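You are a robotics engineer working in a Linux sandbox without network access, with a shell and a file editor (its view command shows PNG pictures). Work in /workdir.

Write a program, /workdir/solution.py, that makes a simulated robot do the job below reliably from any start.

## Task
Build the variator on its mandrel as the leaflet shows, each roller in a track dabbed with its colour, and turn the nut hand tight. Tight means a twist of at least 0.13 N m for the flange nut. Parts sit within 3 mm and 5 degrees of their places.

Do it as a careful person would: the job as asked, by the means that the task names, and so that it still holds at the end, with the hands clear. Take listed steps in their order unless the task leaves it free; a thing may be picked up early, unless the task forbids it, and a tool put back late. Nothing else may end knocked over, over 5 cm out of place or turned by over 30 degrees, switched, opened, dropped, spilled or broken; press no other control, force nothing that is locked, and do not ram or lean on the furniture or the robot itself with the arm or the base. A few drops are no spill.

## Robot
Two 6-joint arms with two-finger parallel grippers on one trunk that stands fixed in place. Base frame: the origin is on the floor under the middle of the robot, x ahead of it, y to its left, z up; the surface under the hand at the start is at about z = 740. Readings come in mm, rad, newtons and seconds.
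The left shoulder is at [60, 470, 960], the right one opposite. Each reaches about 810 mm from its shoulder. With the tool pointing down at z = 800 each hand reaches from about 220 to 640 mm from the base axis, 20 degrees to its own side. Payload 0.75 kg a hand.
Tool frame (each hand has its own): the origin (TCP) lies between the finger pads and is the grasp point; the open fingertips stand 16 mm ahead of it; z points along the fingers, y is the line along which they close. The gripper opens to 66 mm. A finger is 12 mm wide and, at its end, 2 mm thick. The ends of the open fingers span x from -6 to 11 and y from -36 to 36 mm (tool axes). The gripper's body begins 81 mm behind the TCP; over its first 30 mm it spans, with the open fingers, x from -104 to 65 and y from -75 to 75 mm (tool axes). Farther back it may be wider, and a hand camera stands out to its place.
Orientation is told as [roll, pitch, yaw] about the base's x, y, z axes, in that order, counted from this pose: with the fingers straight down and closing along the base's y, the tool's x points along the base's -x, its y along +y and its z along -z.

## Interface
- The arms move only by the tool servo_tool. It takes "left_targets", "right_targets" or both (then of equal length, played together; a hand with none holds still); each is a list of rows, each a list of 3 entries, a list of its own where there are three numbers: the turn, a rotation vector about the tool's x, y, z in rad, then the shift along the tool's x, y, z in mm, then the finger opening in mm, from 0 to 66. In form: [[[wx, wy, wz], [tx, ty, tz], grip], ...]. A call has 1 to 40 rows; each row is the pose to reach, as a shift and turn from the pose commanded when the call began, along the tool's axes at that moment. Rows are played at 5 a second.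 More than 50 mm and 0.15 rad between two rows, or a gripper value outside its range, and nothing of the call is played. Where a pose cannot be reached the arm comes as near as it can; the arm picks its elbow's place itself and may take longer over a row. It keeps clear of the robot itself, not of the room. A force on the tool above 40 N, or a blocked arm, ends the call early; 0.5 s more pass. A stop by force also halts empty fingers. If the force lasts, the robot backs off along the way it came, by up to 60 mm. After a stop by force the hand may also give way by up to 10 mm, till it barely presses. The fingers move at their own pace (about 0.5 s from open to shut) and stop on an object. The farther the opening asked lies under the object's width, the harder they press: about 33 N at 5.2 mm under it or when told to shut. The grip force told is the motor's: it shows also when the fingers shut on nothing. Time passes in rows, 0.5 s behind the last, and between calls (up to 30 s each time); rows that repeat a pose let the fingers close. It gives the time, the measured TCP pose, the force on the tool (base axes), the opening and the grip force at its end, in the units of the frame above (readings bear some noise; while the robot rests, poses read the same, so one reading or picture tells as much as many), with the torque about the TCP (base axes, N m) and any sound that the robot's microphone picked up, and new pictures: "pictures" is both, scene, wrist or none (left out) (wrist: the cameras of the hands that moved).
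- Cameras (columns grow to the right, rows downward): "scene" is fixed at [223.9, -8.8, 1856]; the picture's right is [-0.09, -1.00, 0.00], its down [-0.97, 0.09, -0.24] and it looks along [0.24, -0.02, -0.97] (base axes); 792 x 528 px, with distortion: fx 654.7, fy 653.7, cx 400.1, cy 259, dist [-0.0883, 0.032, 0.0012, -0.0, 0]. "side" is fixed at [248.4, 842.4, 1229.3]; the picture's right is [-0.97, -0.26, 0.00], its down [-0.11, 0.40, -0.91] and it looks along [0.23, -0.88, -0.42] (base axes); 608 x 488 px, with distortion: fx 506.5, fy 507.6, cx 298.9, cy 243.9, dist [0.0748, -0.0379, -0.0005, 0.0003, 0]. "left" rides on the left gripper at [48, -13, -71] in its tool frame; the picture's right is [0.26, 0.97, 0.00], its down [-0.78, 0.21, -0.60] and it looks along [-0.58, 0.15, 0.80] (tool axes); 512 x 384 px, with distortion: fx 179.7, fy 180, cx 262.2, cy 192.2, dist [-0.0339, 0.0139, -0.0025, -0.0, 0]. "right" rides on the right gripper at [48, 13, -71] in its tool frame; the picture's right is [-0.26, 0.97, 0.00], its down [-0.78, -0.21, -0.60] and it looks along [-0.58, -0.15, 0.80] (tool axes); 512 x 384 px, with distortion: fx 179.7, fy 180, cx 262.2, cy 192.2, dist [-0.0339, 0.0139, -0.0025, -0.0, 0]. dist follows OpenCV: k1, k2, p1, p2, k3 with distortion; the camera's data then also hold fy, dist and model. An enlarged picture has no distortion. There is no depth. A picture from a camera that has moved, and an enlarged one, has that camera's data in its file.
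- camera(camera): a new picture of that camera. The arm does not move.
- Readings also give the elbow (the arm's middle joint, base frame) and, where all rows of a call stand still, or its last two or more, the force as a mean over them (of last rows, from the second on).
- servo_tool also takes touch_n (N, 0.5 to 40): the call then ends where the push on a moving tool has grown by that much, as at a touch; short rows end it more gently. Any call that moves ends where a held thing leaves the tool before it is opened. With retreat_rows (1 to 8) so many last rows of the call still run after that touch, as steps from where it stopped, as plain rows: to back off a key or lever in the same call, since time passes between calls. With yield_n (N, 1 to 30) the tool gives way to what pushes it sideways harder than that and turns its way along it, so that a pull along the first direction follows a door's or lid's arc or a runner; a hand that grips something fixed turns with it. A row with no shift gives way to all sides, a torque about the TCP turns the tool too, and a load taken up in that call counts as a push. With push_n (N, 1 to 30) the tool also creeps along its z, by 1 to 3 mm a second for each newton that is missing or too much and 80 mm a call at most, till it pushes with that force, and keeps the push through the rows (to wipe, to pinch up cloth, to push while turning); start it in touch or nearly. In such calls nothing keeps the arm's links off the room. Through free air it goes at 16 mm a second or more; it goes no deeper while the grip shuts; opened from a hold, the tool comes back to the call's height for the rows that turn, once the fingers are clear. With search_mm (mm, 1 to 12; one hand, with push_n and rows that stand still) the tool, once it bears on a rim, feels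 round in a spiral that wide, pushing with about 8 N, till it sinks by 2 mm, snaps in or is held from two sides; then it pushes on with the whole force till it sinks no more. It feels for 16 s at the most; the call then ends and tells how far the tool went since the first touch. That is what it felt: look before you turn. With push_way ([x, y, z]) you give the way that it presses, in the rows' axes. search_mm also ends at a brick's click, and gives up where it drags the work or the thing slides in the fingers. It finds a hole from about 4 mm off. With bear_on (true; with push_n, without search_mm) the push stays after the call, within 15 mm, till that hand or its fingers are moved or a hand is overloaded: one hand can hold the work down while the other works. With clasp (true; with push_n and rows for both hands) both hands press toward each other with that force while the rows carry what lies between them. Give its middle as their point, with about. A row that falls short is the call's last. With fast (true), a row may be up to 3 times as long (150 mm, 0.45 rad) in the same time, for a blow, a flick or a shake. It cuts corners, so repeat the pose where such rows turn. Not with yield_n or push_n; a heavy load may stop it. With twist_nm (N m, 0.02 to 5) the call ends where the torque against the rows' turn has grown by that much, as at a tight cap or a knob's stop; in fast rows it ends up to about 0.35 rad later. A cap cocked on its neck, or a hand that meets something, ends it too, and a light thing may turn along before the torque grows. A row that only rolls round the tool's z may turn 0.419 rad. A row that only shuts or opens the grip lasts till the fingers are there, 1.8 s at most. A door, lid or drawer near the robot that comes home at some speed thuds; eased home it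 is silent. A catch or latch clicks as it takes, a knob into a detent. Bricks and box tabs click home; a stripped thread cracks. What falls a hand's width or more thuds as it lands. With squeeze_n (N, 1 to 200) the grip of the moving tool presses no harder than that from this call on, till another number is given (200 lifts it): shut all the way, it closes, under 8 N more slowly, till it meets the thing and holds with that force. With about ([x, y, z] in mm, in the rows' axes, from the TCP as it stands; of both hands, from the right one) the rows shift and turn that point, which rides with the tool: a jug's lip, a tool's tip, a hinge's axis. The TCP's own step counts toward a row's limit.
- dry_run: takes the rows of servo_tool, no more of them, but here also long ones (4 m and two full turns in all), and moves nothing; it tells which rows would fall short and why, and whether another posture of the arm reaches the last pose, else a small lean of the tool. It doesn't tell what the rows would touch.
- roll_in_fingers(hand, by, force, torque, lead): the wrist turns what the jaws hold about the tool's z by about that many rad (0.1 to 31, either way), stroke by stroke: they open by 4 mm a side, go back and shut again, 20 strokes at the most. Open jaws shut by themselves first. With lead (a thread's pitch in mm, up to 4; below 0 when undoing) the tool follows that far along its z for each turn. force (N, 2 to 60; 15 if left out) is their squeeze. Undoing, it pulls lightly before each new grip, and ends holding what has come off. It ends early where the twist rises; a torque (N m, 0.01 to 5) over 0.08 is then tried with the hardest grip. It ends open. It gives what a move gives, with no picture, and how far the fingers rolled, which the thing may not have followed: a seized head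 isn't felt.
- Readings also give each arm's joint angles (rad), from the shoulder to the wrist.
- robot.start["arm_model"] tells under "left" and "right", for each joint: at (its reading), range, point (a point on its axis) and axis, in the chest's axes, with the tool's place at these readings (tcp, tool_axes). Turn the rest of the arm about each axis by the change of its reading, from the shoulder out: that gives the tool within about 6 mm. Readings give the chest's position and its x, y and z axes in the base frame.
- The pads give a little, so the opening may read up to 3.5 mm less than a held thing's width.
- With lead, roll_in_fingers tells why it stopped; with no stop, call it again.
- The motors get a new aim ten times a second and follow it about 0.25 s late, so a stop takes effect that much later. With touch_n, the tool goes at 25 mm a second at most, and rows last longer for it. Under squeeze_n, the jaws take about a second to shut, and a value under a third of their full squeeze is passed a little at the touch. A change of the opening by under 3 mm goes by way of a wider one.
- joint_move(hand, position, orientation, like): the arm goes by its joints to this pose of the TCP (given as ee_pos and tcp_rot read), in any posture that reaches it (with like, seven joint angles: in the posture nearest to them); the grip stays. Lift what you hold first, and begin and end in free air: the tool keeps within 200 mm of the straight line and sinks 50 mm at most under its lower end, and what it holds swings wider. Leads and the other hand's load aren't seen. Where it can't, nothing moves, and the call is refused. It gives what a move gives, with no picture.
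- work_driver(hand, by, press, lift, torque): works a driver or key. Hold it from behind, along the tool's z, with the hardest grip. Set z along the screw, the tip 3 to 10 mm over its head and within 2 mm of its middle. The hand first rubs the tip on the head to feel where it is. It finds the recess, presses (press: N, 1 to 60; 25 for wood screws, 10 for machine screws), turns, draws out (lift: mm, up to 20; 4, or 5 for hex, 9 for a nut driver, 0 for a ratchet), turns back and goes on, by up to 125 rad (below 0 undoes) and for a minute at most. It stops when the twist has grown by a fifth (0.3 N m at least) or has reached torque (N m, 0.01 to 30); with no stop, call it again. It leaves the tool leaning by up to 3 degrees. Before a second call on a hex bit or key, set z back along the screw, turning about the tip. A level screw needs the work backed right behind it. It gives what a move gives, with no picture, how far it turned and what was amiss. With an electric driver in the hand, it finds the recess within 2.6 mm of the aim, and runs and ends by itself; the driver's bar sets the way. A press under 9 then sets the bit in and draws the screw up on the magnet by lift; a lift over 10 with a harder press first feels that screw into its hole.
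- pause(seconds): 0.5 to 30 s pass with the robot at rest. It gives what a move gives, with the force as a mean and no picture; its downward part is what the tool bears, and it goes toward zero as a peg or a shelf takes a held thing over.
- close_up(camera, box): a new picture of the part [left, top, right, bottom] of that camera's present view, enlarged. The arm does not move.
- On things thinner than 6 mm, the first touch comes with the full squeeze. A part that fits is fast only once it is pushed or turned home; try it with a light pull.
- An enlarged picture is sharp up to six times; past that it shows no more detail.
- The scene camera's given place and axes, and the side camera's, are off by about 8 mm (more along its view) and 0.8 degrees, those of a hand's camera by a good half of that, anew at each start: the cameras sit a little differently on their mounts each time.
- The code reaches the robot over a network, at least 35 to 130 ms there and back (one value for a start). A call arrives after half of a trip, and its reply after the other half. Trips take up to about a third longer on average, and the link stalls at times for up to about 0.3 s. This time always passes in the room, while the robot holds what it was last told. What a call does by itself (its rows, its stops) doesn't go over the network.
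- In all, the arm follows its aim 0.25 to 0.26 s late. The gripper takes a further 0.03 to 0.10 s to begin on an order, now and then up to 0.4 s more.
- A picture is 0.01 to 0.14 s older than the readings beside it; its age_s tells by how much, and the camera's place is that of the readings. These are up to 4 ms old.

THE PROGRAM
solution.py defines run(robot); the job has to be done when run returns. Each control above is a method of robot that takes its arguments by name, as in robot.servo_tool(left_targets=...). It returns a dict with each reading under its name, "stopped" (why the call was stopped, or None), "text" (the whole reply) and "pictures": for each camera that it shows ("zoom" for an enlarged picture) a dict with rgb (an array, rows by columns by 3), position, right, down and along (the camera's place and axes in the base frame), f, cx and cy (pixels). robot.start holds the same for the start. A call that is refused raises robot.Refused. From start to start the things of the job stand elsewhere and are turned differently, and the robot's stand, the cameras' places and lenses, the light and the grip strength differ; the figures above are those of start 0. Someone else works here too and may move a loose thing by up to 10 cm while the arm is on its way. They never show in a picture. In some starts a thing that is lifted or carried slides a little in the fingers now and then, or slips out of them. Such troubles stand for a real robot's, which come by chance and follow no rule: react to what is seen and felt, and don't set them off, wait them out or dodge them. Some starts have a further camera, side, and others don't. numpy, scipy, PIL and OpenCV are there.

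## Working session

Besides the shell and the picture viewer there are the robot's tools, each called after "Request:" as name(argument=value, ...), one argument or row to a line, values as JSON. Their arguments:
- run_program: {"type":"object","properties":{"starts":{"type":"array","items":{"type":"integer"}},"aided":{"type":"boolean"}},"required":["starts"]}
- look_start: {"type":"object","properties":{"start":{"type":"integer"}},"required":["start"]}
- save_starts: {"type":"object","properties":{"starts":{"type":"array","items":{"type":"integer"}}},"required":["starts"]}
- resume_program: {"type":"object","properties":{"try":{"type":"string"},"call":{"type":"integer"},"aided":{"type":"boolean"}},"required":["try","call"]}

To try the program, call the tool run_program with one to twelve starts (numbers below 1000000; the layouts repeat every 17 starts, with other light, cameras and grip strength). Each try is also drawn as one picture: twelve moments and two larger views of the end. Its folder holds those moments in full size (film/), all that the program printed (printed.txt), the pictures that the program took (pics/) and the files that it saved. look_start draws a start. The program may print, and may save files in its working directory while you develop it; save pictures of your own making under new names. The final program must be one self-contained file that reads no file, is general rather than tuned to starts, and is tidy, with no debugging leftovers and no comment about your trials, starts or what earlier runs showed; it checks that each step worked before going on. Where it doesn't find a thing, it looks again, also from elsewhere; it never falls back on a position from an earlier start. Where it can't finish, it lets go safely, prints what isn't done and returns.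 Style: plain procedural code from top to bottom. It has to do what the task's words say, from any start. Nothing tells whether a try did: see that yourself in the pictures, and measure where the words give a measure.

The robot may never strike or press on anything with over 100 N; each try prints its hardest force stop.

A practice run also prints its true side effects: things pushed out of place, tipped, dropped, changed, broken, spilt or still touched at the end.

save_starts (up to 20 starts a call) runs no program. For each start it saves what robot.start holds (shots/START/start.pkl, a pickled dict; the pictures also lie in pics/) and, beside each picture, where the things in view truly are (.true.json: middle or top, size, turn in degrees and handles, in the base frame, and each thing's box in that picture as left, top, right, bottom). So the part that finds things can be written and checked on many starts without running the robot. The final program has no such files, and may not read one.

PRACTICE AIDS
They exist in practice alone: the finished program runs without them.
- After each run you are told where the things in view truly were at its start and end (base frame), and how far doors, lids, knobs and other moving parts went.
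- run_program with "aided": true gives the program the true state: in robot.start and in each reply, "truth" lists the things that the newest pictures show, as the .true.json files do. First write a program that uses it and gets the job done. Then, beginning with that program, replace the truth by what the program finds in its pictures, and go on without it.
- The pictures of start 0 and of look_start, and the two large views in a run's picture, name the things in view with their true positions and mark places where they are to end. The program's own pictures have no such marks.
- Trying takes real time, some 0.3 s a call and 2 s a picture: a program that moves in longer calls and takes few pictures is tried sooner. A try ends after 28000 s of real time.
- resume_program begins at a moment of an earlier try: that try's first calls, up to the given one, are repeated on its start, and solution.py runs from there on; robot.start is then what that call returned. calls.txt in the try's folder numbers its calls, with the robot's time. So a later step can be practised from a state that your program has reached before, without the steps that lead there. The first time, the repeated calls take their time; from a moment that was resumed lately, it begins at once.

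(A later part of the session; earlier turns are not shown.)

```bash
cd /workdir/dev; cat f_calib.py g_move.py
```

```text
# ---------------------------------------------------------------- where the arms and their cameras truly are

# For each arm: shift and turn of its shoulder, offsets of its six joints, shift and turn of its camera.
ERROR_SPREAD = np.array([4] * 3 + [0.008] * 3 + [0.003, 0.006, 0.006] + [0.04] * 3 + [5] * 3 + [0.008] * 3)
CAL = {h: dict(error=np.zeros(18), belief=np.diag(ERROR_SPREAD ** -2), expected=np.zeros(18), mounts=[]) for h in HANDS}
SIGHTINGS = []


def shoulder_error(h, error):
    return nudge(np.eye(4), error[:6], SHOULDER[h])


def tool_pose(h, q, error=None):
    error = CAL[h]["error"] if error is None else error
    return shoulder_error(h, error) @ forward(h, q + error[6:12])


def joints_for(h, T):
    error = CAL[h]["error"]
    return inverse(h, inv(shoulder_error(h, error)) @ T) - error[6:12]


def mount(h, error=None):
    error = CAL[h]["error"] if error is None else error
    return CAL[h]["mount"] @ pose(error[12:15], turn(error[15:]))


def camera_pose(picture):
    u, _, vt = np.linalg.svd(np.stack([picture["right"], picture["down"], picture["along"]], 1))
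    return pose(picture["position"], u @ vt)


def place_view(v):
    """Puts a hand camera's view where the present knowledge of the arm says that it was taken."""
    v["q"] = inverse(v["hand"], v["told"] @ inv(CAL[v["hand"]]["mount"]))
    v["tool"] = tool_pose(v["hand"], v["q"])
    v["T"] = v["tool"] @ mount(v["hand"])
    v["fingers"] = [(fingers_shape(v["width"]), v["tool"], -0.8)]
    return v


def note_mount(h, reply):
    """Learns where the robot takes the camera to sit on the hand."""
    CAL[h]["mounts"].append(inv(forward(h, ARM[h]["q"])) @ camera_pose(reply["pictures"][h]))
    T = np.mean(CAL[h]["mounts"], 0)
    u, _, vt = np.linalg.svd(T[:3, :3])
    CAL[h]["mount"] = pose(T[:3, 3], u @ vt)


def hand_view(h, picture):
    """A view from a hand's camera. Its pose is told more finely than the tool's, so the joints are reckoned from it."""
    return place_view(dict(make_view(picture, None), hand=h, told=camera_pose(picture), width=ARM[h]["width"]))


def fit_mount(h, views):
    """Finds how the camera sits on the hand from the outlines of the fingers, each view at another opening."""
    cal = CAL[h]
    prior, origin = np.diag(ERROR_SPREAD[12:] ** -2), cal["mount"][:3, 3]
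    for v in views:
        v.update(T=cal["mount"], fingers=[], own=fingers_shape(v["width"]))
    tries = [[search(v, v["own"], [pose(depth * cal["mount"][:3, 2])], 12)[0] for v in views] for depth in range(-16, 17, 4)]
    T = pose(np.median([T[:3, 3] for _, T in max(tries, key=lambda found: sum(f[0] for f in found))], 0))
    for sigma in (9, 7, 5, 4, 3, 2, 2, 1.5, 1.2, 1, 1):
        H, b, score = np.zeros((6, 6)), np.zeros(6), 0.0
        for v in views:
            X, D = seen_edges(v, v["own"], T)
            X = apply(T, X)
            u, n, depth = edge_lines(v, X, D @ T[:3, :3].T)
            offset, weight = match_edges(v, u, n, sigma)
            J = edge_jacobian(v, X, u, n, depth, origin)
            H, b = H + J.T * weight @ J / (8 * sigma ** 2), b + J.T * weight @ offset / (8 * sigma ** 2)
            score += weight.mean() / len(views)
        T = nudge(T, np.linalg.solve(H + prior, b - prior @ np.r_[apply(T, origin) - origin, rotvec(T[:3, :3])]), origin)
    if score > 0.55:
        D = inv(cal["mount"]) @ inv(T) @ cal["mount"]
        axes = np.kron(np.eye(2), cal["mount"][:3, :3])
        cal["error"][12:] = cal["expected"][12:] = np.r_[D[:3, 3], rotvec(D[:3, :3])]
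        cal["belief"][12:, 12:] = prior + axes.T @ softened(H, 0.2, 0.002) @ axes
    return bool(score > 0.55)


def softened(H, mm, rad):
    """The weights of a measurement once a least error is allowed for."""
    return H @ np.linalg.inv(np.eye(6) + np.diag([mm ** 2] * 3 + [rad ** 2] * 3) @ H)


def note_sighting(thing, v, T, H):
    SIGHTINGS.append(dict(thing=thing, hand=v["hand"], told=v["told"], seen=inv(v["T"]) @ T, H=softened(H, 0.2, 0.002), rounds=0))


def mismatch(T, goal, point):
    """Shift of a point of a thing, and turn, from one pose to another."""
    return np.concatenate([(goal - T)[..., :3, :] @ np.append(point, 1), rotvec(goal[..., :3, :3] @ np.swapaxes(T[..., :3, :3], -1, -2))], -1)


def calibrate():
    """Finds the arms' errors and the poses of the things that stand level, so that all sightings of these agree."""
    marks = list({id(s["thing"]): s["thing"] for s in SIGHTINGS}.values())
    for _ in range(3):
        size = 36 + 6 * len(marks)
        H, b = np.zeros((size, size)), np.zeros(size)
        for i, h in enumerate(HANDS):
            cal, arm = CAL[h], np.arange(18) + 18 * i
            H[np.ix_(arm, arm)] += cal["belief"]
            b[arm] += cal["belief"] @ (cal["expected"] - cal["error"])
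            for j, thing in enumerate(marks):
                mine = [s for s in SIGHTINGS if s["hand"] == h and s["thing"] is thing]
                if not mine:
                    continue
                q, seen = inverse(h, np.array([s["told"] for s in mine]) @ inv(cal["mount"])), np.array([s["seen"] for s in mine])
                r = np.array([mismatch(thing["T"], tool_pose(h, q, e) @ mount(h, e) @ seen, thing["shape"]["middle"])
                              for e in cal["error"] + 1e-5 * np.eye(19, 18, -1)])
                k = np.ix_(*[np.r_[arm, np.arange(6) + 36 + 6 * j]] * 2)
                for n, s in enumerate(mine):
                    J = np.hstack([(r[1:, n] - r[0, n]).T / 1e-5, -np.eye(6)])
                    s["misfit"] = r[0, n] @ s["H"] @ r[0, n]
                    weighted = J.T @ s["H"] / (1 + s["misfit"] / 30 * (s["rounds"] > 0))
                    s["rounds"] += 1
                    H[k] += weighted @ J
                    b[k[1][0]] -= weighted @ r[0, n]
        for j, thing in enumerate(marks):
            k, T = np.arange(6) + 36 + 6 * j, thing["T"]
            belief = spread(100, 0.1, 0.02, 100)
            H[np.ix_(k, k)] += belief
            b[k] += belief @ np.r_[0, 0, TABLE - T[2, 3], np.cross(T[:3, 2], UP)]
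        step = np.linalg.solve(H, b)
        for i, h in enumerate(HANDS):
            CAL[h]["error"] += step[18 * i:18 * i + 18]
        for j, thing in enumerate(marks):
            thing["T"] = nudge(thing["T"], step[36 + 6 * j:42 + 6 * j], apply(thing["T"], thing["shape"]["middle"]))


# ---------------------------------------------------------------- keeping clear of things on the way

MAIN, LEAST_STEP = [0, 1, 2, 4], np.array([0, 5, 5, 0, 5, 0]) / 1000
PARKED = {h: pose([330, y, 1020], DOWN) for h, y in zip(HANDS, (400, -400))}
BODY = np.array([(x, y, -81, 4) for x in (-22, -11, 0, 11, 22) for y in np.linspace(-76, 76, 13)]
                + [(x, y, -108, 5) for x in (-22, 22) for y in (-76, -50, 50, 76)]
                + [(x, y, z, 5) for x, z in ((45, -83), (54, -77), (62, -70), (69, -82), (55, -93), (34, -90)) for y in (-24, -8, 8, 24)]
                + [(x, y, z, 5) for x, z in ((-99, -102), (-108, -122), (-77, -110), (-55, -119), (-38, -125)) for y in (-22, -7, 7, 22)]
                + [(0, 0, z, 45) for z in (-135, -165, -200)], float)


def hand_points(opening):
    """Points on the hand, each with the gap that it needs."""
    s = np.array([0, 2, 4, 7, 10, 14, 19, 25, 32, 40, 50, 62, 75, 88])[:, None, None, None]
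    across, outer, side = np.linspace(0, 1, 5)[:, None, None], np.array([0, 1])[:, None], np.array([-1, 1])
    wide = np.minimum(s, 72)
    x = -1.26 - 0.369 * wide + across * (10 + 0.561 * wide)
    y = side * (opening / 2 - 0.09 + 0.105 * s + outer * np.minimum(1.74 + 0.351 * s, 22))
    return np.vstack([np.stack(np.broadcast_arrays(x, y, 15.19 - s, 0.2 + 0.035 * s), -1).reshape(-1, 4), BODY])


def part_points(part):
    """Points on a part, in its own frame."""
    return np.vstack([part["shape"]["hull"], part["shape"]["X"][::4]])


def clearance(poses, points, solids, floor=True):
    """The least gap to spare between points that ride on any of the poses and the things around."""
    poses = np.reshape(poses, (-1, 4, 4))
    X = points[:, :3] @ np.swapaxes(poses[:, :3, :3], 1, 2) + poses[:, None, :3, 3]
    needed = points[:, 3] if points.shape[1] > 3 else np.zeros(len(points))
    return (gaps(X.reshape(-1, 3), solids, 14 + needed.max(), floor).reshape(X.shape[:2]) - needed).min()


def strain(h, T):
    """How awkward tool poses are for an arm; infinite where it does not reach them."""
    q0, q1, q2, q3, q4, q5 = np.moveaxis(joints_for(h, T), -1, 0)
    bend = q2 - CRANK
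    ok = (bend > 0.47) & (bend < 2.5) & (np.abs(q0) < 1.9) & (q1 < 1.19) & (np.abs(q3) < 1.9) & (q4 > 0.3) & (q4 < 2.05) & (np.abs(q5) < 2.85)
    cost = 6 * (1 + T[..., 2, 2]) + 6 * np.maximum(0.85 - bend, 0) + 20 * np.maximum(0.6 - bend, 0) + 3 * np.maximum(0.6 - q4, 0) + 0.4 * q3 ** 2 + 0.1 * q5 ** 2
    return np.where(ok, cost, np.inf)


def within_reach(h, T):
    """The pose, drawn in toward the shoulder as far as it has to be."""
    wrist = T[:3, 3] - HAND * T[:3, 2] - SHOULDER[h]
    beyond = np.hypot(*wrist[:2]) - np.sqrt(592 ** 2 - wrist[2] ** 2)
    return shifted(T, -max(beyond, 0) * unit(wrist * [1, 1, 0]))


def plumb(h, T, rise):
    """The joints along the way straight up from a pose."""
    return [joints_for(h, within_reach(h, shifted(T, z * UP))) for z in np.linspace(0, rise, int(abs(rise) / 18) + 2)]


def here(h):
    return tool_pose(h, ARM[h]["q"])


def go_on(reply):
    if reply["stopped"]:
        raise Setback(reply["stopped"])
    if any(arm["held"] and arm["width"] < arm["held"]["width"] - 2 for arm in ARM.values()):
        raise Setback("a part slipped in the fingers")
    return reply


def go(h, path, **options):
    return go_on(follow(h, path, **options))


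def is_parked(h):
    return np.linalg.norm(here(h)[:3, 3] - PARKED[h][:3, 3]) < 60


def travel(h, T, **options):
    """Moves one hand to a pose, once the other is out of the way."""
    for other in HANDS:
        if other != h and not is_parked(other):
            carry(other, PARKED[other])
    return carry(h, T, **options)


def carry(h, T, **options):
    """Up, across and down, no higher than the things between require."""
    start, part = here(h), ARM[h]["held"]
    points, solids = hand_points(ARM[h]["width"]), others(part)
    if part:
        points = np.vstack([points, np.insert(apply(part["in_hand"], part_points(part)), 3, 0, 1)])
    for z in np.arange(max(start[2, 3], T[2, 3]), 1200, 15):
        rise, fall = plumb(h, start, z - start[2, 3]), plumb(h, T, z - T[2, 3])[::-1]
        across = np.linspace(rise[-1], fall[0], 2 * steps_between(h, rise[-1], fall[0], 30) + 1)
        poses = tool_pose(h, across)
        ends = min(clearance(poses[[0, -1]], points, solids), 12)
        if z > 1020 or (ends > 4 and clearance(poses, points, solids) > ends - 2):
            break
    path = rise[1:] * int(z > start[2, 3] + 2) + fall[:1] + fall[1:] * int(z > T[2, 3] + 2)
    return go(h, path, stride=28 if part else 40, **options)


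def settle(h, T, point):
    """Brings a point of the tool down to where it is at the pose T; gives what is missing.

    The joints stick, and more so when they turn back, so each keeps its way through the last two steps."""
    arm, goal = ARM[h], joints_for(h, T)
    step = goal - joints_for(h, shifted(T, 5 * UP))
    way = np.where(np.abs(step) > 0.002, np.sign(step), np.where(arm["way"] < 0, -1, 1))
    step[MAIN] = (way * np.maximum(np.abs(step), LEAST_STEP))[MAIN]
    aside = np.array([0.003 * way[0], 0, 0, 0, 0, 0])
    path = plumb(h, shifted(T, 20 * UP), max(here(h)[2, 3] - T[2, 3] - 20, 0))[-2:0:-1]
    go(h, [q - 2 * aside for q in path] + [goal - 4 * step - 2 * aside, goal - 2 * step - aside], stride=12)
    weight, aimed = 1 / np.array([0.2, 0.2, 0.3, 0.01, 0.01, 0.01]), arm["q"]
    for target in (tool_pose(h, goal - step * [0, 1, 1, 1, 1, 1]), T):
        miss = mismatch(target, tool_pose(h, aimed + 1e-4 * np.eye(7, 6, -1)), point)
        if miss[0, 2] > 10:
            raise Setback("the hand met something on its way down")
        J, change = ((miss[1:] - miss[0]).T / 1e-4)[:, MAIN], np.zeros(6)
        bounds = np.where(way[MAIN] > 0, 0, -np.inf), np.where(way[MAIN] < 0, 0, np.inf)
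        change[MAIN] = lsq_linear(J * weight[:, None], -miss[0] * weight, bounds, method="bvls").x
        go_on(play(h, [arm["q"] + arm["lead"] + change] * 2, touch_n=25))
        aimed = (aimed + change + arm["q"]) / 2
    return mismatch(here(h), T, point)[:3]


# ---------------------------------------------------------------- taking pictures

def zoom(h, box):
    picture = W["robot"].close_up(camera=h, box=[int(b) for b in box])["pictures"]["zoom"]
    return dict(hand_view(h, picture), n=picture["n"])  #D
    return hand_view(h, picture)


def look(h, X, radius):
    """An enlarged picture of what lies within the radius of a point."""
    lens = W["lens", h]
    u, depth = project(dict(lens, T=here(h) @ mount(h)), np.array(X, float))
    off = (u - lens["c"]) / lens["f"]
    u = lens["c"] + lens["f"] * off * (1 - 0.025 * min(off @ off, 4))
    half = np.clip(lens["f"] * radius / max(depth, radius) * np.sqrt(1 + off @ off), 32, 186) * np.array([4 / 3, 1])
    u = np.clip(u, half + 1, lens["size"] - half - 1)
    return zoom(h, np.r_[u - half, u + half])


def viewpoint(h, X, distance, lowest, earlier=(), spare=20):
    """A pose from which a hand's camera has a good view of a point, unlike the earlier ones: (cost, pose)."""
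    facing = np.arctan2(*(X - SHOULDER[h])[1::-1])
    yaw, tilt, far = (a.ravel() for a in np.meshgrid(facing + np.radians(np.arange(-90, 91, 15)), np.radians([-15, 0, 15, 30, 42]), [1, 1.25, 1.6, 2, 2.6]))
    R = tool_axes(yaw, tilt)
    eye = CAL[h]["mount"][:3, 3]
    sight = R @ unit(np.array([-0.17, -0.006 * eye[1], 1.0]))
    poses = pose(X - sight * (far * distance)[:, None] - R @ eye, R)
    cost = 0.5 * strain(h, poses) + 5 * np.log(far) + 3 * (1 + sight[:, 2]) + np.where(poses[:, 2, 3] < lowest, np.inf, 0)
    for T in earlier:
        cost += 5 * np.exp(-(np.linalg.norm(poses[:, :3, :3] - T[:3, :3], axis=(1, 2)) / 0.9) ** 2)
    points, solids = hand_points(66), others()
    if LEAFLET["T"] is None:
        cost[poses[:, 0, 3] > 560] = np.inf
    ring = X + 14 * np.array([(1, 0, 0), (0, 1, 0), (-1, 0, 0), (0, -1, 0)])
    around = [(m, T) for m, T in solids if np.linalg.norm(apply(T, m["middle"]) - X) > 30]
    best = np.inf, None
    for k in np.argsort(cost):
        if cost[k] >= best[0]:
            break
        if clearance(poses[k], points + [0, 0, 0, spare], solids) > 0:
            blocked = sum(hidden(m, apply(inv(T), ring), apply(inv(T) @ poses[k], eye)) for m, T in around if m["radius"] > 20) > 0
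            best = min(best, (cost[k] + 4 * np.mean(blocked), poses[k]), key=lambda b: b[0])
    return best


def go_to_see(X, distance, earlier, lowest=830):
    """Brings the hand that can do it best to a new viewpoint, which joins the earlier ones; gives that hand."""
    rated = {h: viewpoint(h, X, distance, lowest, earlier, 60 if ARM[h]["held"] else 20) for h in HANDS}
    h = min(HANDS, key=lambda h: rated[h][0] + 1.5 * is_parked(h) + 3 * bool(ARM[h]["held"]))
    if rated[h][1] is None:
        raise Setback("no hand can get a view of the place")
    earlier.append(rated[h][1])
    travel(h, earlier[-1])
    if ARM[h]["width"] < 55 and not ARM[h]["held"]:
        set_fingers(h, 66)
    return h
```

```bash
cd /workdir/dev; cat g_survey.py h_find.py
```

```text
# ---------------------------------------------------------------- a map of the table

MAP = dict(T=pose([520, 50, TABLE + 20009], [[0, -1, 0], [-1, 0, 0], [0, 0, -1]]), f=10000.0, c=np.array([270.0, 165.0]))
SURVEY = dict(left=((350, 380, 0, -5), (380, 190, -20, -10), (490, 420, 10, -5), (510, 160, -40, 5)),
              right=((360, -290, 10, -10), (340, -100, 0, -10), (520, -350, 20, -5), (520, -110, 50, 15)))
TILES = ([85, 0, 285, 150], [240, 0, 440, 150], [85, 115, 285, 265], [240, 115, 440, 265])


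def map_of(views):
    """Blends views into one picture of the table from straight above, 2 mm to the pixel."""
    cells = on_level(MAP, np.stack(np.meshgrid(np.arange(0, 544, 4) + 1.5, np.arange(0, 332, 4) + 1.5), -1), TABLE + 9)
    fine = on_level(MAP, np.stack(np.meshgrid(np.arange(544), np.arange(332)), -1), TABLE + 9)
    total, weights = np.zeros((2, 332, 544, 3)), np.zeros((2, 332, 544, 1))
    for v in views:
        seen = in_sight(place_view(v), cells.reshape(-1, 3), []).reshape(cells.shape[:2]).astype(np.uint8)
        inside = np.clip(cv2.distanceTransform(seen, cv2.DIST_L2, 3) - 1, 0, 5) ** 2
        steep = unit(v["T"][:3, 3] - cells)[..., 2].clip(0) ** 16
        weight = cv2.resize(inside * steep, (544, 332))[..., None]
        total[HANDS.index(v["hand"])] += weight * sample(v, project(v, fine)[0])
        weights[HANDS.index(v["hand"])] += weight
    both = (weights[..., 0] > 0.3).all(0)
    left, right = total[:, both] / weights[:, both] + 1
    cast = np.sqrt(np.median(left / right, 0))
    rgb = np.minimum((total[0] / cast + total[1] * cast) / (weights.sum(0) + 1e-12), 255)
    chart = make_view(dict(rgb=rgb, f=MAP["f"], cx=MAP["c"][0], cy=MAP["c"][1]), MAP["T"])
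    return dict(chart, points=fine, grain=0.5, covered=weights.sum(0)[..., 0] > 0)


def overview():
    """Pictures of the whole table from above."""
    views = []
    for h in HANDS:
        for x, y, yaw, tilt in SURVEY[h]:
            note_mount(h, travel(h, pose([x, y, 1000], tool_axes(np.radians(yaw), np.radians(tilt))), pictures="wrist"))
            views += [zoom(h, box) for box in TILES]
            if not CAL[h].get("fingers"):
                shots = []
                for opening in (14, 40, 66):
                    set_fingers(h, opening)
                    shots.append(zoom(h, [152, 130, 372, 295]))
                CAL[h]["fingers"] = fit_mount(h, shots)
    return views


def peaks(value, apart, most):
    """The table's points at the highest peaks of a map, at least so many mm apart."""
    value, found = value.astype(np.float32), []
    while len(found) < most and value.max() > 0:
        y, x = np.unravel_index(value.argmax(), value.shape)
        found.append(on_level(MAP, [x, y], TABLE + 9))
        cv2.circle(value, (int(x), int(y)), int(apart / 2), 0, -1)
    return found


def tint(rgb):
    """Colour without brightness: red against green and blue against green."""
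    logs = np.log(np.asarray(rgb, np.float32) + 4)
    return logs[..., [0, 2]] - logs[..., 1:2]


def mat_tint(chart):
    X = chart["points"]
    return np.median(tint(chart["rgb"] / 64)[chart["covered"] & (X[..., 0] > 380) & (np.abs(X[..., 1]) < 450) & (tint(chart["rgb"] / 64)[..., 0] < -0.15)], 0)


def mandrel_spots(chart):
    """Where the map shows the most blue in a ring as large as the mandrel's base."""
    colour = tint(chart["rgb"] / 64)
    blue = (colour[..., 1] > mat_tint(chart)[1] + 0.33) & (colour[..., 0] < -0.1)
    r = np.hypot(*np.mgrid[-45:46, -45:46]) * 2
    share = cv2.filter2D(blue.astype(np.float32), -1, ((r > 50) & (r < 88)).astype(np.float32))
    X = chart["points"]
    return peaks(share * (X[..., 0] > 270) * (X[..., 0] < 740), 120, 3)


def leaning(T, angle, pivot, count=4):
    """The pose and its like, tipped by the angle to several sides."""
    return [T] + [nudge(T, np.r_[0, 0, 0, angle * rz(2 * np.pi * k / count)[0]], pivot) for k in range(count)]


def sight_mandrel(v, T, reach):
    """Looks for the mandrel's round part in one view, then for its base; gives score, pose and weights."""
    m, middle = MANDREL["shape"], T[:3, 3] + 50 * UP
    on_base = m["X"][:, 2] < 20
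    top, base = (dict(m, X=m["X"][k], D=m["D"][k], sides=sides) for k, sides in ((~on_base, m["sides"]), (on_base, m["sides"][:0])))
    guesses = [shifted(L, k * (middle - v["T"][:3, 3])) for L in leaning(T, 0.07, middle) for k in (-0.07, -0.025, 0.025, 0.07)]
    starts = [T] + [G for _, G in search(v, top, guesses, reach, shrink=4)[:4]]
    R, score, count, H = max((fit([v], top, G, spread(10, 10, 4, 1), sigmas=(7, 5, 3.5, 2.5, 1.5, 1)) for G in starts), key=lambda f: f[1] * (f[2] > 80))
    turns = search(v, base, [R @ pose(R=rz(a)) for a in np.radians(np.arange(-90, 90, 3))], 2, shrink=4)
    fits = [fit([v], m, G, spread(10, 10, 4, 5), sigmas=(5, 3.5, 2.5, 1.5, 1, 1)) for G in [R] + [G for _, G in turns[:2]]]
    R, score, count, H = max(fits, key=lambda f: f[1])
    return score * (count > 120), R, H


def learn_arms(chart):
    """Each hand looks at the mandrel from several sides; this tells both its place and the errors of the arms."""
    spots = mandrel_spots(chart)
    for h in HANDS:
        earlier, good = [], 0
        while good < 4 and len(earlier) < 9:
            known = MANDREL["T"] is not None
            X = MANDREL["T"][:3, 3] + 45 * UP if known else spots[len(earlier) // 2 % len(spots)] + 35 * UP
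            _, T = viewpoint(h, X, 235, 850 if good > 1 else 935, earlier, spare=20 if good > 1 else 40)
            earlier.append(T)
            note_mount(h, travel(h, T, pictures="wrist"))
            v = look(h, X, 105 if good else 150)
            score, T, H = sight_mandrel(v, MANDREL["T"] if known else pose(X - 44 * UP), 30 if good > 1 else 75)
            note("mandrel", v, [(MANDREL["shape"], T)], score)  #D
            if score > 0.62:
                MANDREL["T"] = MANDREL["T"] if known else T
                note_sighting(MANDREL, v, T, H)
                calibrate()
                good += 1
        if good < 2:
            raise Setback("the mandrel was not found")


def find_boards(views):
    """Finds the boards and the leaflet; the boards' edges also refine what is known of the arms."""
    chart = map_of(views)
    yaws = np.radians(np.arange(-21, 22, 3))
    for h, y in zip(HANDS, (330, -210)):
        board = BOARDS[h]
        T = search(chart, board["shape"], [pose([500, y, TABLE], rz(a)) for a in yaws], 170, shrink=1, most=200)[0][1]
        board["T"] = fit([chart], board["shape"], T, spread(10, 0.01, 0.01, 5), sigmas=(3, 2, 1.5, 1))[0]
        for v in views:
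            T, score, count, H = fit([v], board["shape"], board["T"], spread(4, 4, 0.7, 1), others(board), sigmas=(3, 2, 1.5, 1))
            if score > 0.6 and count > 60:
                note_sighting(board, v, T, H)
    calibrate()
    chart = map_of(views)
    LEAFLET["T"] = search(chart, LEAFLET["shape"], [pose([720, 60, TABLE], rz(a)) for a in np.radians(np.arange(-22, 23, 2))], 150, shrink=1, most=200)[0][1]
    return chart


# ---------------------------------------------------------------- finding the parts

def colour_of(v, m, T):
    """The colour of what a view shows within a shape's outline."""
    middle, eye = apply(T, m["middle"]), v["T"][:3, 3]
    grid = np.stack(np.meshgrid(*[np.linspace(-1, 1, 26)] * 2), -1).reshape(-1, 2) * m["radius"]
    across = np.linalg.svd((middle - eye)[None])[2][1:]
    X = middle + grid @ across
    X = X[hidden(m, apply(inv(T), eye + 2 * (X - eye)), apply(inv(T), eye), 0.6)]
    X = X[in_sight(v, X, [])]
    return np.median(sample(v, project(v, X)[0][None])[0], 0) if len(X) else np.zeros(3)


def views_of(views, X, radius, most=2):
    """The views that show the surroundings of a point, the steepest first."""
    ring = X + radius * np.array([(0, 0, 0), (1, 0, 0), (0, 1, 0), (-1, 0, 0), (0, -1, 0)])
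    rated = [(in_sight(v, ring, []).mean() * 3 + unit(v["T"][:3, 3] - X)[2], k) for k, v in enumerate(views)]
    return [views[k] for rating, k in sorted(rated, reverse=True)[:most] if rating > 1.8]


def table_mask(chart):
    """Which cells of the map belong to the table top."""
    mat = (np.linalg.norm(tint(chart["rgb"] / 64) - mat_tint(chart), axis=2) < 0.17) & chart["covered"]
    count, labels, stats, _ = cv2.connectedComponentsWithStats(cv2.morphologyEx(mat.astype(np.uint8), cv2.MORPH_OPEN, np.ones((5, 5))))
    points = [np.argwhere(labels == k)[:, ::-1] for k in range(1, count) if stats[k, 4] > 0.15 * stats[1:, 4].max()]
    points += [project(MAP, apply(b["T"], b["shape"]["hull"]))[0] for b in BOARDS.values()]
    return cv2.fillConvexPoly(np.zeros(mat.shape, np.uint8), cv2.convexHull(np.vstack(points).astype(np.int32)), 1)


def unexplained(chart):
    """How much each cell of the map looks like a small thing that is not known yet."""
    logs = np.log(chart["rgb"].astype(np.float32) / 64 + 25)
    gx, gy = cv2.Sobel(logs, -1, 1, 0), cv2.Sobel(logs, -1, 0, 1)
    free = cv2.erode(table_mask(chart) * chart["covered"], np.ones((7, 7)))
    behind = apply(inv(LEAFLET["T"]), chart["points"])
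    free[(behind[..., 0] > 20) & (np.abs(behind[..., 1]) < 209 + 0.7 * behind[..., 0])] = 0
    for m, T in others(*BOARDS.values()):
        X = apply(T, m["hull"])
        hull = cv2.convexHull(project(MAP, X)[0].round().astype(np.int32))
        cv2.polylines(cv2.fillConvexPoly(free, hull, 0), [hull], True, 0, int(3 + 0.12 * min(X[:, 2].max() - TABLE, 70)))
    for h, board in BOARDS.items():
        for x, y, r, z in PEGS[h] + [(x * side, y, 4, 9) for x in range(116, 141, 6) for side in (-1, 1) for y in (-110, 110)]:
            cv2.circle(free, tuple(project(MAP, apply(board["T"], [x, y, 9]))[0].round().astype(int).tolist()), int(r / 2 + z / 10 + 1), 0, -1)
    xx, yy, xy = (cv2.GaussianBlur((a * b).sum(2) * free, (0, 0), 3.5) for a, b in ((gx, gx), (gy, gy), (gx, gy)))
    return np.sqrt(np.maximum((xx + yy) / 2 - np.hypot((xx - yy) / 2, xy), 0)) * free


def rest_guesses(k, X):
    """The ways in which a kind of part may lie at a spot."""
    stands = [BOARDS[h]["T"] @ home for h in HANDS for kept, home in STANDS[h] if kept is k]
    return ([resting(k["shape"], rz(np.radians(yaw)) @ R, X) for R, yaws in k["rests"] for yaw in yaws]
            + [T @ pose(R=rz(np.radians(yaw))) for T in stands if np.linalg.norm((T[:3, 3] - X)[:2]) < 30 for yaw in k["rests"][0][1][:4]])


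def pixels_per_mm(v, T):
    return v["f"] / np.linalg.norm(v["T"][:3, 3] - T[:3, 3])


def best_fit(views, m, starts, solids, belief, expected=None, share=0.65):
    """Fits a shape from each of the starts; gives the best score and pose. It scores less if not that share of it is in sight."""
    sigmas = np.clip(np.array([1.3, 0.9, 0.55, 0.3, 0.15, 0.15]) * pixels_per_mm(views[0], starts[0]), [3, 2, 1.5, 1.2, 1, 1], 10)
    fits = [fit(views, m, T, belief, solids, sigmas, expected) for T in starts]
    open_view = dict(T=views[0]["T"], f=1, c=9, size=99, fingers=[])
    full = [share * len(seen_edges(open_view, m, f[0])[0]) for f in fits]
    return max(((score * min(1, count / max(n, 20)), T) for (T, score, count, _), n in zip(fits, full)), key=lambda f: f[0])


def match(views, k, guesses, reach, solids):
    """The best of the guesses about a part, each slid up to reach mm and fitted: (score, pose)."""
    views = [without_edges_of(v, solids) for v in views]
    v, m = views[0], k["shape"]
    shrink = int(np.clip(round(pixels_per_mm(v, guesses[0]) * (1.6 if k["leans"] else 0.6)), 1, 6))
    found = search(v, m, guesses, reach, solids, shrink)
    if k["leans"]:
        tipped = [L for _, T in found[:3] for a in (0.5, 1.1) for L in leaning(T, a * k["leans"], apply(T, m["middle"]), 6)[1:]]
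        tipped = [resting(m, L[:3, :3], apply(L, m["middle"])) for L in tipped]
        found = sorted(found + search(v, m, tipped, 12, solids, shrink), key=lambda f: -f[0])
    starts = [T for _, T in found[:6]] or guesses[:1]
    firm = best_fit(views, m, starts, solids, spread(5, 0.08, 0.1, 15))
    loose = best_fit(views, m, [firm[1]] + starts[:3], solids, spread(5, 4, 8, 15))
    score, T = loose if loose[0] > firm[0] + (0 if k["leans"] else 0.15 if k is ROLLER else 0.07) else firm
    X, middle = apply(T, m["hull"]), apply(T, m["middle"])
    sunk, sight = max(0, (ground(middle[None])[0] - X[:, 2]).max()) * (not k["leans"]), v["T"][:3, 3] - middle
    T = shifted(T, sight * sunk / sight[2])
    return score * (1 - np.mean(gaps(apply(T, m["X"]), solids, floor=False) < -1.5)) ** 2, T


def read_colour(rgb):
    """Blue or yellow."""
    return "blue" if rgb[2] > rgb[0] else "yellow"


def adopt(k, T, v):
    """Takes a fitted pose as that of a missing part of its kind."""
    colour = read_colour(colour_of(v, k["shape"], T)) if k is ROLLER else None
    missing = [p for p in parts_of(k) if p["T"] is None]
    part = next((p for p in missing if p["colour"] == colour), missing[0])
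    part.update(T=T, colour=colour)


def missing_kinds():
    return [k for k in KINDS if any(p["T"] is None for p in parts_of(k))]


def examine(X, radius, kinds):
    """Takes a close look at a spot, and notes the missing part that lies there; a doubtful match has to hold from a second side."""
    size, earlier = max(k["shape"]["radius"] for k in kinds), []
    if all(viewpoint(h, X, 150 + size, 830)[1] is None for h in HANDS):
        return
    v = look(go_to_see(X, 150 + size, earlier), X, radius + size + 5)
    results = [(*match([v], k, rest_guesses(k, X), radius + 0.4 * k["shape"]["radius"], others()), k) for k in kinds]
    score, T, k = max(results, key=lambda r: r[0])
    note("examine " + k["name"], v, [(k["shape"], T)], [r[0] for r in results], X=X, kinds=[k["name"] for k in kinds], radius=radius)  #D
    if 0.5 < score < 0.7:
        X = apply(T, k["shape"]["middle"])
        second = look(go_to_see(X, 130 + size, earlier), X, k["shape"]["radius"] + 15)
        score, T = match([second, v], k, [T] + rest_guesses(k, X), 8, others())
        note("examine2 " + k["name"], second, [(k["shape"], T)], score)  #D
    if score > 0.55:
        adopt(k, T, v)


def check_stands(views):
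    for h in HANDS:
        for k, home in STANDS[h]:
            T = BOARDS[h]["T"] @ home
            if not is_any(k, *missing_kinds()) or any(p["T"] is not None and np.linalg.norm(p["T"][:3, 3] - T[:3, 3]) < 10 for p in PARTS):
                continue
            near = views_of(views, T[:3, 3], 20)
            score, T = best_fit(near, k["shape"], [T @ pose(R=rz(np.radians(a))) for a in k["rests"][0][1][:4]], others(), spread(1.5, 0.08, 0.1, 2))
            note("stand " + k["name"], None, [], score)  #D
            if score > 0.42:
                adopt(k, T, near[0])
            elif is_any(k, *missing_kinds()):
                examine(T[:3, 3], 8, [k])


def find_parts(views, chart, most=20):
    """Looks closely at whatever the map shows that could be a missing part."""
    for k in [k for k in missing_kinds() if k["leans"]]:
        spots, rated = peaks(cv2.GaussianBlur(unexplained(chart), (0, 0), 13), 100, 2), []
        spots += [search(chart, k["shape"], [pose([500, y, TABLE + 5], rz(a)) for a in np.radians(range(0, 120, 15))], 230)[0][1][:3, 3]
                  for y in (380, 100, -180, -400)]
        for X in spots:
            near = views_of(views, X + 20 * UP, 50)
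            if near and all(np.linalg.norm(X - T[:3, 3]) > 8 for _, T in rated):
                rated.append(match(near, k, rest_guesses(k, X), 30, others()))
        rated.sort(key=lambda r: -r[0])
        note("map " + k["name"], None, [], rated[0][0])  #D
        if rated[0][0] > 0.56:
            adopt(k, rated[0][1], views_of(views, rated[0][1][:3, 3], 50)[0])
        for X in [rated[0][1][:3, 3]] + spots:
            if is_any(k, *missing_kinds()):
                examine(X, 30, [k])
    unseen = np.ones(chart["covered"].shape, np.uint8)
    note("map", chart, [], 0)  #D
    while most > 0 and any(not k["leans"] for k in missing_kinds()):
        spots = peaks(unexplained(chart) * unseen, 30, min(most, sum(p["T"] is None for p in PARTS)))
        most -= max(len(spots), 1)
        for X in sorted(spots, key=lambda X: X[1] * (1 if is_parked("left") else -1)):
            cv2.circle(unseen, tuple(project(MAP, X)[0].round().astype(int).tolist()), 10, 0, -1)
            kinds = [k for k in missing_kinds() if not k["leans"]]
            if kinds and gaps(X[None], [(p["shape"], p["T"]) for p in PARTS if p["T"] is not None])[0] > 2:
                examine(X, 20, kinds)


def survey():
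    views = overview()
    learn_arms(map_of(views))
    chart = find_boards(views)
    W["table"] = cv2.distanceTransform(table_mask(chart), cv2.DIST_L2, 3) * 2
    check_stands(views)
    find_parts(views, chart)
```

```bash
cd /workdir/dev; cat h_plan.py k_run.py z_log.py
```

```text
# ---------------------------------------------------------------- choosing grips, and stops on the way

LEG = 10.0
EYE = np.array([48.0, 0.0, -71.0])
COLUMN = np.array([0, 3, 7, 12, 18, 26, 36, 48, 62, 78, 95])


def column(T, rise):
    return shifted(T, np.append(COLUMN[COLUMN < rise], rise)[:, None] * UP)


def rate_grips(states, holds, floors, rise):
    """The cost for each hand, pose of a part and grip; infinite out of reach or where the hand would meet the floor."""
    T = states[:, None] @ np.array([g["G"] for g in holds])
    corners = np.array([[(x, y, z) for x, z, half in ((-1.3, 15.2, 2), (8.7, 15.2, 2), (62, -66, 0), (-99, -97, 0), (0, -77, 76))
                         for y in (-half - g["width"] / 2 * (z > 0), half + g["width"] / 2 * (z > 0))] for g in holds])
    ok = (T[..., 2, 2] < -0.45) & (np.einsum("snj,nkj->snk", T[..., 2, :3], corners).min(2) + T[..., 2, 3] > floors[:, None])
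    cost = np.full((2,) + ok.shape, np.inf)
    for i, h in enumerate(HANDS):
        cost[i][ok] = np.maximum(strain(h, T[ok]), strain(h, shifted(T[ok], rise * UP)))
    return cost


def room_to_take(part, lying, T, grip):
    """What it costs to take a part that lies so at the tool pose T, and how wide the fingers can open for it."""
    around = others(part)
    if clearance(T, hand_points(grip["width"]), around) > 0:
        for margin, cost in ((6, 0), (4, 0.5), (2.2, 1.5)):
            points, poses = hand_points(grip["width"] + 2 * margin), column(T, 40)
            if clearance(poses, points, around + [(part["shape"], lying)]) > 0:
                loose = [(p["shape"], p["T"]) for p in PARTS if p is not part and p["T"] is not None and not p["seated"]]
                return cost + 2 * (clearance(poses, points, loose, floor=False) < 2), grip["width"] + 2 * margin
    return np.inf, None


def room_to_leave(part, T, grip, rise):
    """What it costs to let go of a part at the tool pose T, how far above it that has to be, and how wide the fingers can open."""
    around = others(part)
    for margin, cost in ((4, 0), (1.7, 0.6)):
        points = np.vstack([hand_points(grip["width"]), hand_points(grip["width"] + 2 * margin)[:-len(BODY)]])
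        lift = next((z for z in range(6) if clearance(shifted(T, z * UP), points, around) > 0), None)
        if lift is not None and clearance(column(shifted(T, lift * UP), rise), points, around) > 0:
            blind = hidden(MANDREL["shape"], apply(inv(MANDREL["T"]) @ T, grip["pad"][None]), apply(inv(MANDREL["T"]) @ T, EYE), -5)[0]
            return cost + 0.3 * lift + 3 * (blind and is_any(part["kind"], ROLLER, SLIDER)), dict(lift=lift, release=grip["width"] + 2 * margin)
    return np.inf, {}


def free_spots(part):
    """Places spread over the table where a part can be put down between two grips."""
    x, y = (a.ravel() for a in np.meshgrid(np.arange(290, 620, 15.0), np.arange(-390, 440, 15.0)))
    X, size = np.stack([x, y, 0 * x], 1), part["shape"]["radius"]
    X[:, 2] = ground(X)
    u = project(MAP, X)[0].round().astype(int)
    room = np.minimum(gaps(X + 4 * UP, others(part, *BOARDS.values()), 90, floor=False), W["table"][u[:, 1], u[:, 0]] - 8)
    for h, board in BOARDS.items():
        Y = apply(inv(board["T"]), X)[:, :2]
        edge = np.abs((np.abs(Y) - [140, 110]).max(1))
        room = np.minimum(room, np.min([edge + 10] + [np.hypot(*(Y - (x, y)).T) - r + 8 for x, y, r, _ in PEGS[h]], 0))
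    spots = []
    for anchor in ((360, 0), (460, 0), (400, 170), (400, -170), (430, 330), (430, -330)):
        merit = np.minimum(room - size, 55) - 0.3 * np.hypot(x - anchor[0], y - anchor[1]) - 8 * (X[:, 2] > TABLE)
        k = np.where(room > size + 12, merit, -np.inf).argmax()
        if room[k] > size + 12 and all(np.linalg.norm(X[k] - s) > 45 for s in spots):
            spots.append(X[k])
    return spots


def stops_for(part):
    """The poses in which a part may lie on the way, those in which it may be let go, and which of the first each of the second leads to."""
    k, m = part["kind"], part["shape"]
    lying, let_go, leads, costs = [], [], [], []
    yaws = pose(R=rz(np.radians(np.arange(0, 360, 30 if len(k["rests"]) > 1 else 120))))
    for X in free_spots(part):
        for n, (R, _) in enumerate(k["rests"]):
            tips = [turn(a * axis) for a in k["tips"] * (n == 0) if a for axis in np.vstack([np.eye(3)[:2], -np.eye(3)[:2]])]
            poses = [pose(X) @ yaws @ pose(-X) @ resting(m, tip @ R, X) for tip in [LEVEL] + tips]
            leads += [len(yaws) * len(lying) + np.arange(len(yaws))] * len(poses)
            costs += [np.full(len(yaws), 2 * (n > 0) + 5 * np.linalg.norm(rotvec(tip))) for tip in [LEVEL] + tips]
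            lying.append(poses[0])
            let_go += poses
    return [np.concatenate(a) if a else None for a in (lying, let_go, leads, costs)]


def rise_over(k):
    """How far above its seat a part hovers before it is lowered."""
    return 22 + k["mouth"] - k["seat"] if is_any(k, ROLLER, SLIDER) else 156 - k["seat"]


def skewed(part, angle):
    return nudge(part["T"], np.r_[0, 0, 0, angle * UP], middle_of(part))


def plan(part, goals, held=None):
    """The best way to bring a part to one of the goals; gives its first leg, with the cost of the whole.

    held: the hand and the grip, if the part is in one already."""
    best = dict(cost=np.inf)
    for with_stops in (False, True):
        for skew in (0, 0.3, -0.3) if is_any(part["kind"], NUT, SLIDER) and not held else (0,):
            if best["cost"] > (1 + with_stops) * LEG + 8 * (skew != 0):
                leg = cheapest_way(part, goals, held, with_stops, skew)
                best = min(best, dict(leg, cost=leg["cost"] + 4 * (skew != 0), skew=skew), key=lambda b: b["cost"])
    return best


def cheapest_way(part, goals, held, with_stops, skew):
    """skew: how far the first grip is turned off the part's faces, which the closing fingers then set straight."""
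    k = part["kind"]
    holds = k["grips"] + ([held[1]] if held else [])
    goals = (np.array(goals)[:, None] @ k["same"]).reshape(-1, 4, 4)
    starts, ends, leads, costs = skewed(part, skew)[None], goals, np.zeros(0, int), np.zeros(0)
    take = rate_grips(starts, holds, np.array([TABLE]), 40)
    leave = rate_grips(goals, holds, np.full(len(goals), TABLE), rise_over(k))
    if with_stops:
        lying, let_go, leads, costs = stops_for(part)
        if lying is None:
            return dict(cost=np.inf)
        take = np.concatenate([take, rate_grips(lying, holds, ground(lying[:, :3, 3]), 40)], 1)
        leave = np.concatenate([leave, rate_grips(let_go, holds, ground(let_go[:, :3, 3]) - 3, 40)], 1)
        starts, ends = np.concatenate([starts, lying]), np.concatenate([goals, let_go])
    take += LEG + np.array([g["cost"] for g in holds])
    if held:
        take[:, 0], take[:, :, -1] = np.inf, np.inf
        take[HANDS.index(held[0]), 0, -1] = LEG
    G, checked = np.array([g["G"] for g in holds]), {}
    for _ in range(600):
        worth = np.r_[np.zeros(len(goals)), np.full(len(leads), np.inf)]
        for _ in range(4 if with_stops else 1):
            onward = (leave + worth[:, None]).min(1)
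            value = (take + onward[:, None]).min((0, 2))
            used, worth = worth, np.r_[worth[:len(goals)], value[1 + leads] + costs]
        if not np.isfinite(value[0]):
            break
        legs, s, changed = [], 0, False
        while not changed and len(legs) < 5:
            i, g = np.unravel_index((take[:, s] + onward).argmin(), onward.shape)
            e = (leave[i, :, g] + used).argmin()
            if ("take", s, g) not in checked:
                cost, checked["take", s, g] = (0, None) if held and s == 0 else room_to_take(part, starts[s] if s else part["T"], starts[s] @ G[g], holds[g])
                take[:, s, g] += cost
                changed |= cost > 0
            if ("leave", e, g) not in checked:
                T = ends[e] @ G[g]
                cost, how = room_to_leave(part, T, holds[g], rise_over(k) if e < len(goals) else 40)
                alike = [(e, g)] if e >= len(goals) else np.argwhere(np.abs((goals[:, None, :3] @ G[:, :, 2:]) - T[:3, 2:]).max((2, 3)) < 0.01)
                for e2, g2 in alike:
                    if ("leave", e2, g2) not in checked and holds[g2]["width"] == holds[g]["width"] and abs((ends[e2] @ G[g2])[:3, 1] @ T[:3, 1]) > 0.999:
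                        checked["leave", e2, g2] = how
                        leave[:, e2, g2] += cost
                changed |= cost > 0
            legs.append(dict(checked["leave", e, g], hand=HANDS[i], grip=holds[g], opening=checked["take", s, g], to=ends[e], home=e < len(goals)))
            if e < len(goals):
                break
            s = 1 + leads[e - len(goals)]
        if not changed:
            return dict(legs[0], cost=value[0], legs=legs)
    return dict(cost=np.inf)


def goals_for(part):
    """Where on the mandrel a part may go now."""
    k, M = part["kind"], MANDREL["T"]
    if not is_any(k, ROLLER, PLATE, SLIDER):
        return [M @ pose([0, 0, k["seat"]], rz(a)) for a in np.radians(np.arange(0, 120, 15) if k is PULLEY else [0])]
    face = parts_of(PULLEY)[0]
    axis = pose(np.append(face["T"][:2, 3], M[2, 3]), rz(yaw_of(face["T"])))
    if k is PLATE:
        return [pose(M[:3, 3] + k["seat"] * UP, axis[:3, :3])]
    if k is ROLLER:
        places = [axis @ pose(R=rz(a)) @ pose([31.2, 0, k["seat"]], ALONG_Y) for a, dab in zip(TRACKS, face["dabs"]) if dab == part["colour"]]
    else:
        places = [axis @ pose(R=rz(n * THIRD)) @ pose([44, 0, k["seat"]]) for n in range(3)]
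    return [T for T in places if all(np.linalg.norm(T[:3, 3] - p["T"][:3, 3]) > 15 for p in parts_of(k) if p["seated"])]


def yaw_of(T):
    return np.arctan2(T[1, 0], T[0, 0])


def about_shaft(angle):
    return pose(MANDREL["T"][:3, 3]) @ pose(R=rz(angle)) @ pose(-MANDREL["T"][:3, 3])


def turning_parts():
    return [p for p in PARTS if p["seated"] and is_any(p["kind"], PULLEY, ROLLER, PLATE, SLIDER)]


def spin_model(angle):
    for p in turning_parts():
        p["T"] = about_shaft(angle) @ p["T"]


def next_move(k):
    """The best thing to do for the parts of a kind that are not yet seated: a leg for one of them, or a turn of the pulley first."""
    waiting = sorted((p for p in parts_of(k) if not p["seated"] and p["T"] is not None), key=lambda p: -np.linalg.norm(p["T"][:2, 3] - MANDREL["T"][:2, 3]))
    if k is ROLLER:
        waiting = list({p["colour"]: p for p in waiting}.values())
    options = [dict(plan(p, goals_for(p)), part=p) for p in waiting if goals_for(p)]
    best = min(options, key=lambda o: o["cost"], default=dict(cost=np.inf))
    if is_any(k, ROLLER, SLIDER) and best["cost"] > 2 * LEG:
        centre = MANDREL["T"][:3, 3]
        for h in HANDS:
            facing = np.arctan2(*(SHOULDER[h] - centre)[1::-1])
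            angle, _ = min(((wrap(facing - np.arctan2(*(T[:3, 3] - centre)[1::-1])), n) for n, p in enumerate(waiting) for T in goals_for(p)), key=lambda a: abs(a[0]))
            if abs(angle) > 0.1 and np.linalg.norm((SHOULDER[h] - centre)[:2]) < 740:
                spin_model(angle)
                cost = min(plan(p, goals_for(p))["cost"] for p in waiting if goals_for(p)) + 0.6 * LEG
                spin_model(-angle)
                if cost < best["cost"]:
                    best = dict(cost=cost, turn=angle)
    return best


def plan_stroke(part, holds, angle, hands=HANDS):
    """A grip with which a hand can turn a part on the shaft by as much of the angle as possible."""
    angles = np.linspace(0, angle, int(abs(angle) / 0.085) + 2)
    arcs = (about_shaft(angles) @ part["T"])[:, None] @ np.array([g["G"] for g in holds])
    options = []
    for h in hands:
        cost = np.maximum(strain(h, arcs), strain(h, shifted(arcs, 35 * UP)))
        count = np.isfinite(np.cumsum(cost, 0)).sum(0)
        options += [(cost[:n, g].mean() - 12 * abs(angles[n - 1]) + 2 * is_parked(h), h, g, n) for g, n in enumerate(count) if n > 1]
    still = others(part, *turning_parts()) if part["kind"] is not NUT else others(part)
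    for _, h, g, n in sorted(options)[:300]:
        cost, opening = room_to_take(part, part["T"], arcs[0, g], holds[g])
        if cost < np.inf and clearance(arcs[:n, g], hand_points(opening), still) > 0:
            return dict(hand=h, grip=holds[g], opening=opening, angle=angles[n - 1])
    raise Setback("no way to turn the " + part["kind"]["name"])


def run(robot):
    robot = Logged(robot)  #D
    W["robot"] = robot
    take_in(robot.start)
    for h in HANDS:
        picture = robot.start["pictures"][h]
        W["lens", h] = dict(f=picture["f"], c=np.array([picture["cx"], picture["cy"]]), size=np.array([512, 384]))
        note_mount(h, robot.start)
    try:
        survey()
        checkpoint("survey")  #D
        build()
    except (Setback, robot.Refused) as trouble:
        print("Stopped:", trouble)
        get_clear()
    withdraw()
    undone = [p["kind"]["name"] for p in PARTS if not p["seated"]] + ["tightening the nut"] * (not W.get("tight"))
    print("Not done: " + ", ".join(undone) if undone else "The variator is built and the nut is tight.")


import pickle, time, os


class Logged:
    def __init__(self, robot):
        self.robot, self.start, self.Refused, self.n, self.calls, self.t = robot, robot.start, robot.Refused, 0, 0, 0
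        self.keep('start', {}, robot.start)

    def keep(self, tag, kw, r):
        d = {k: v for k, v in r.items() if k not in ('pictures',)}
        self.t = r.get('time_s', self.t)
        d['pictures'] = {c: {k: v for k, v in p.items() if k != 'rgb'} for c, p in r.get('pictures', {}).items()}
        d.update(tag=tag, args=kw, files={}, call=self.calls, cpu=time.process_time(), wall=time.time())
        for c, p in r.get('pictures', {}).items():
            if c == 'zoom':
                self.n += 1
                d['files'][c] = f = 'v%03d.png' % self.n
                cv2.imwrite(f, p['rgb'][..., ::-1], [cv2.IMWRITE_PNG_COMPRESSION, 1])
                p['n'] = self.n
        pickle.dump(d, open('log.pkl', 'ab'))

    def __getattr__(self, name):
        def call(**kw):
            r = getattr(self.robot, name)(**kw)
            self.calls += 1
            self.keep(name, kw, r)
            return r
        return call


def state():
    return dict(CAL=CAL, ARM={h: dict(a, held=None if a['held'] is None else [p is a['held'] for p in PARTS].index(True)) for h, a in ARM.items()},
                W={k: v for k, v in W.items() if k != 'robot' and k != 'table'},
                sightings=[dict(s, thing=[t is s['thing'] for t in THINGS].index(True)) for s in SIGHTINGS],
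                things=[{k: v for k, v in t.items() if k not in ('shape', 'kind', 'views')} for t in THINGS])


def restore(s):
    for h in HANDS:
        CAL[h].update(s['CAL'][h]); ARM[h].update(s['ARM'][h])
        if ARM[h]['held'] is not None: ARM[h]['held'] = PARTS[ARM[h]['held']]
    W.update(s['W'])
    for t, u in zip(THINGS, s['things']): t.update(u)
    SIGHTINGS[:] = [dict(u, thing=THINGS[u['thing']]) for u in s.get('sightings', [])]
    W['table'] = s.get('table')


def resume(robot, path):
    robot = Logged(robot)
    restore(pickle.load(open(path, 'rb')))
    W['robot'] = robot
    robot.calls = int(path[-8:-4])
    return robot


def say(*a):
    r = W['robot']
    line = ' '.join(np.array2string(np.asarray(x, float), precision=2, suppress_small=True, max_line_width=200) if isinstance(x, (np.ndarray, list, tuple, float, np.floating)) else str(x) for x in a)
    open('trace.txt', 'a').write('%4d %5.0f %s\n' % (r.calls, r.t, line))


def note(tag, v, items, score, **kw):
    r = W['robot']
    say(tag, 'v%s' % (v or {}).get('n', ''), score)
    if v is not None and 'n' in v:
        pickle.dump(dict(tag=tag, n=v['n'], call=r.calls, score=score, view={k: x for k, x in v.items() if isinstance(k, str) and k not in ('rgb', 'fingers')},
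                         items=[([i for i, t in enumerate(THINGS) if t['shape'] is m][0], T) for m, T in items], things=[t['T'] for t in THINGS], **kw), open('notes.pkl', 'ab'))
    elif v is not None:
        cv2.imwrite('map%03d.png' % r.calls, (v['rgb'] // 64).astype(np.uint8)[..., ::-1])


def checkpoint(tag):
    say('CHECKPOINT', tag, 'cpu', time.process_time())
    pickle.dump(dict(state(), table=W.get('table')), open('ck%04d.pkl' % W['robot'].calls, 'wb'))
```

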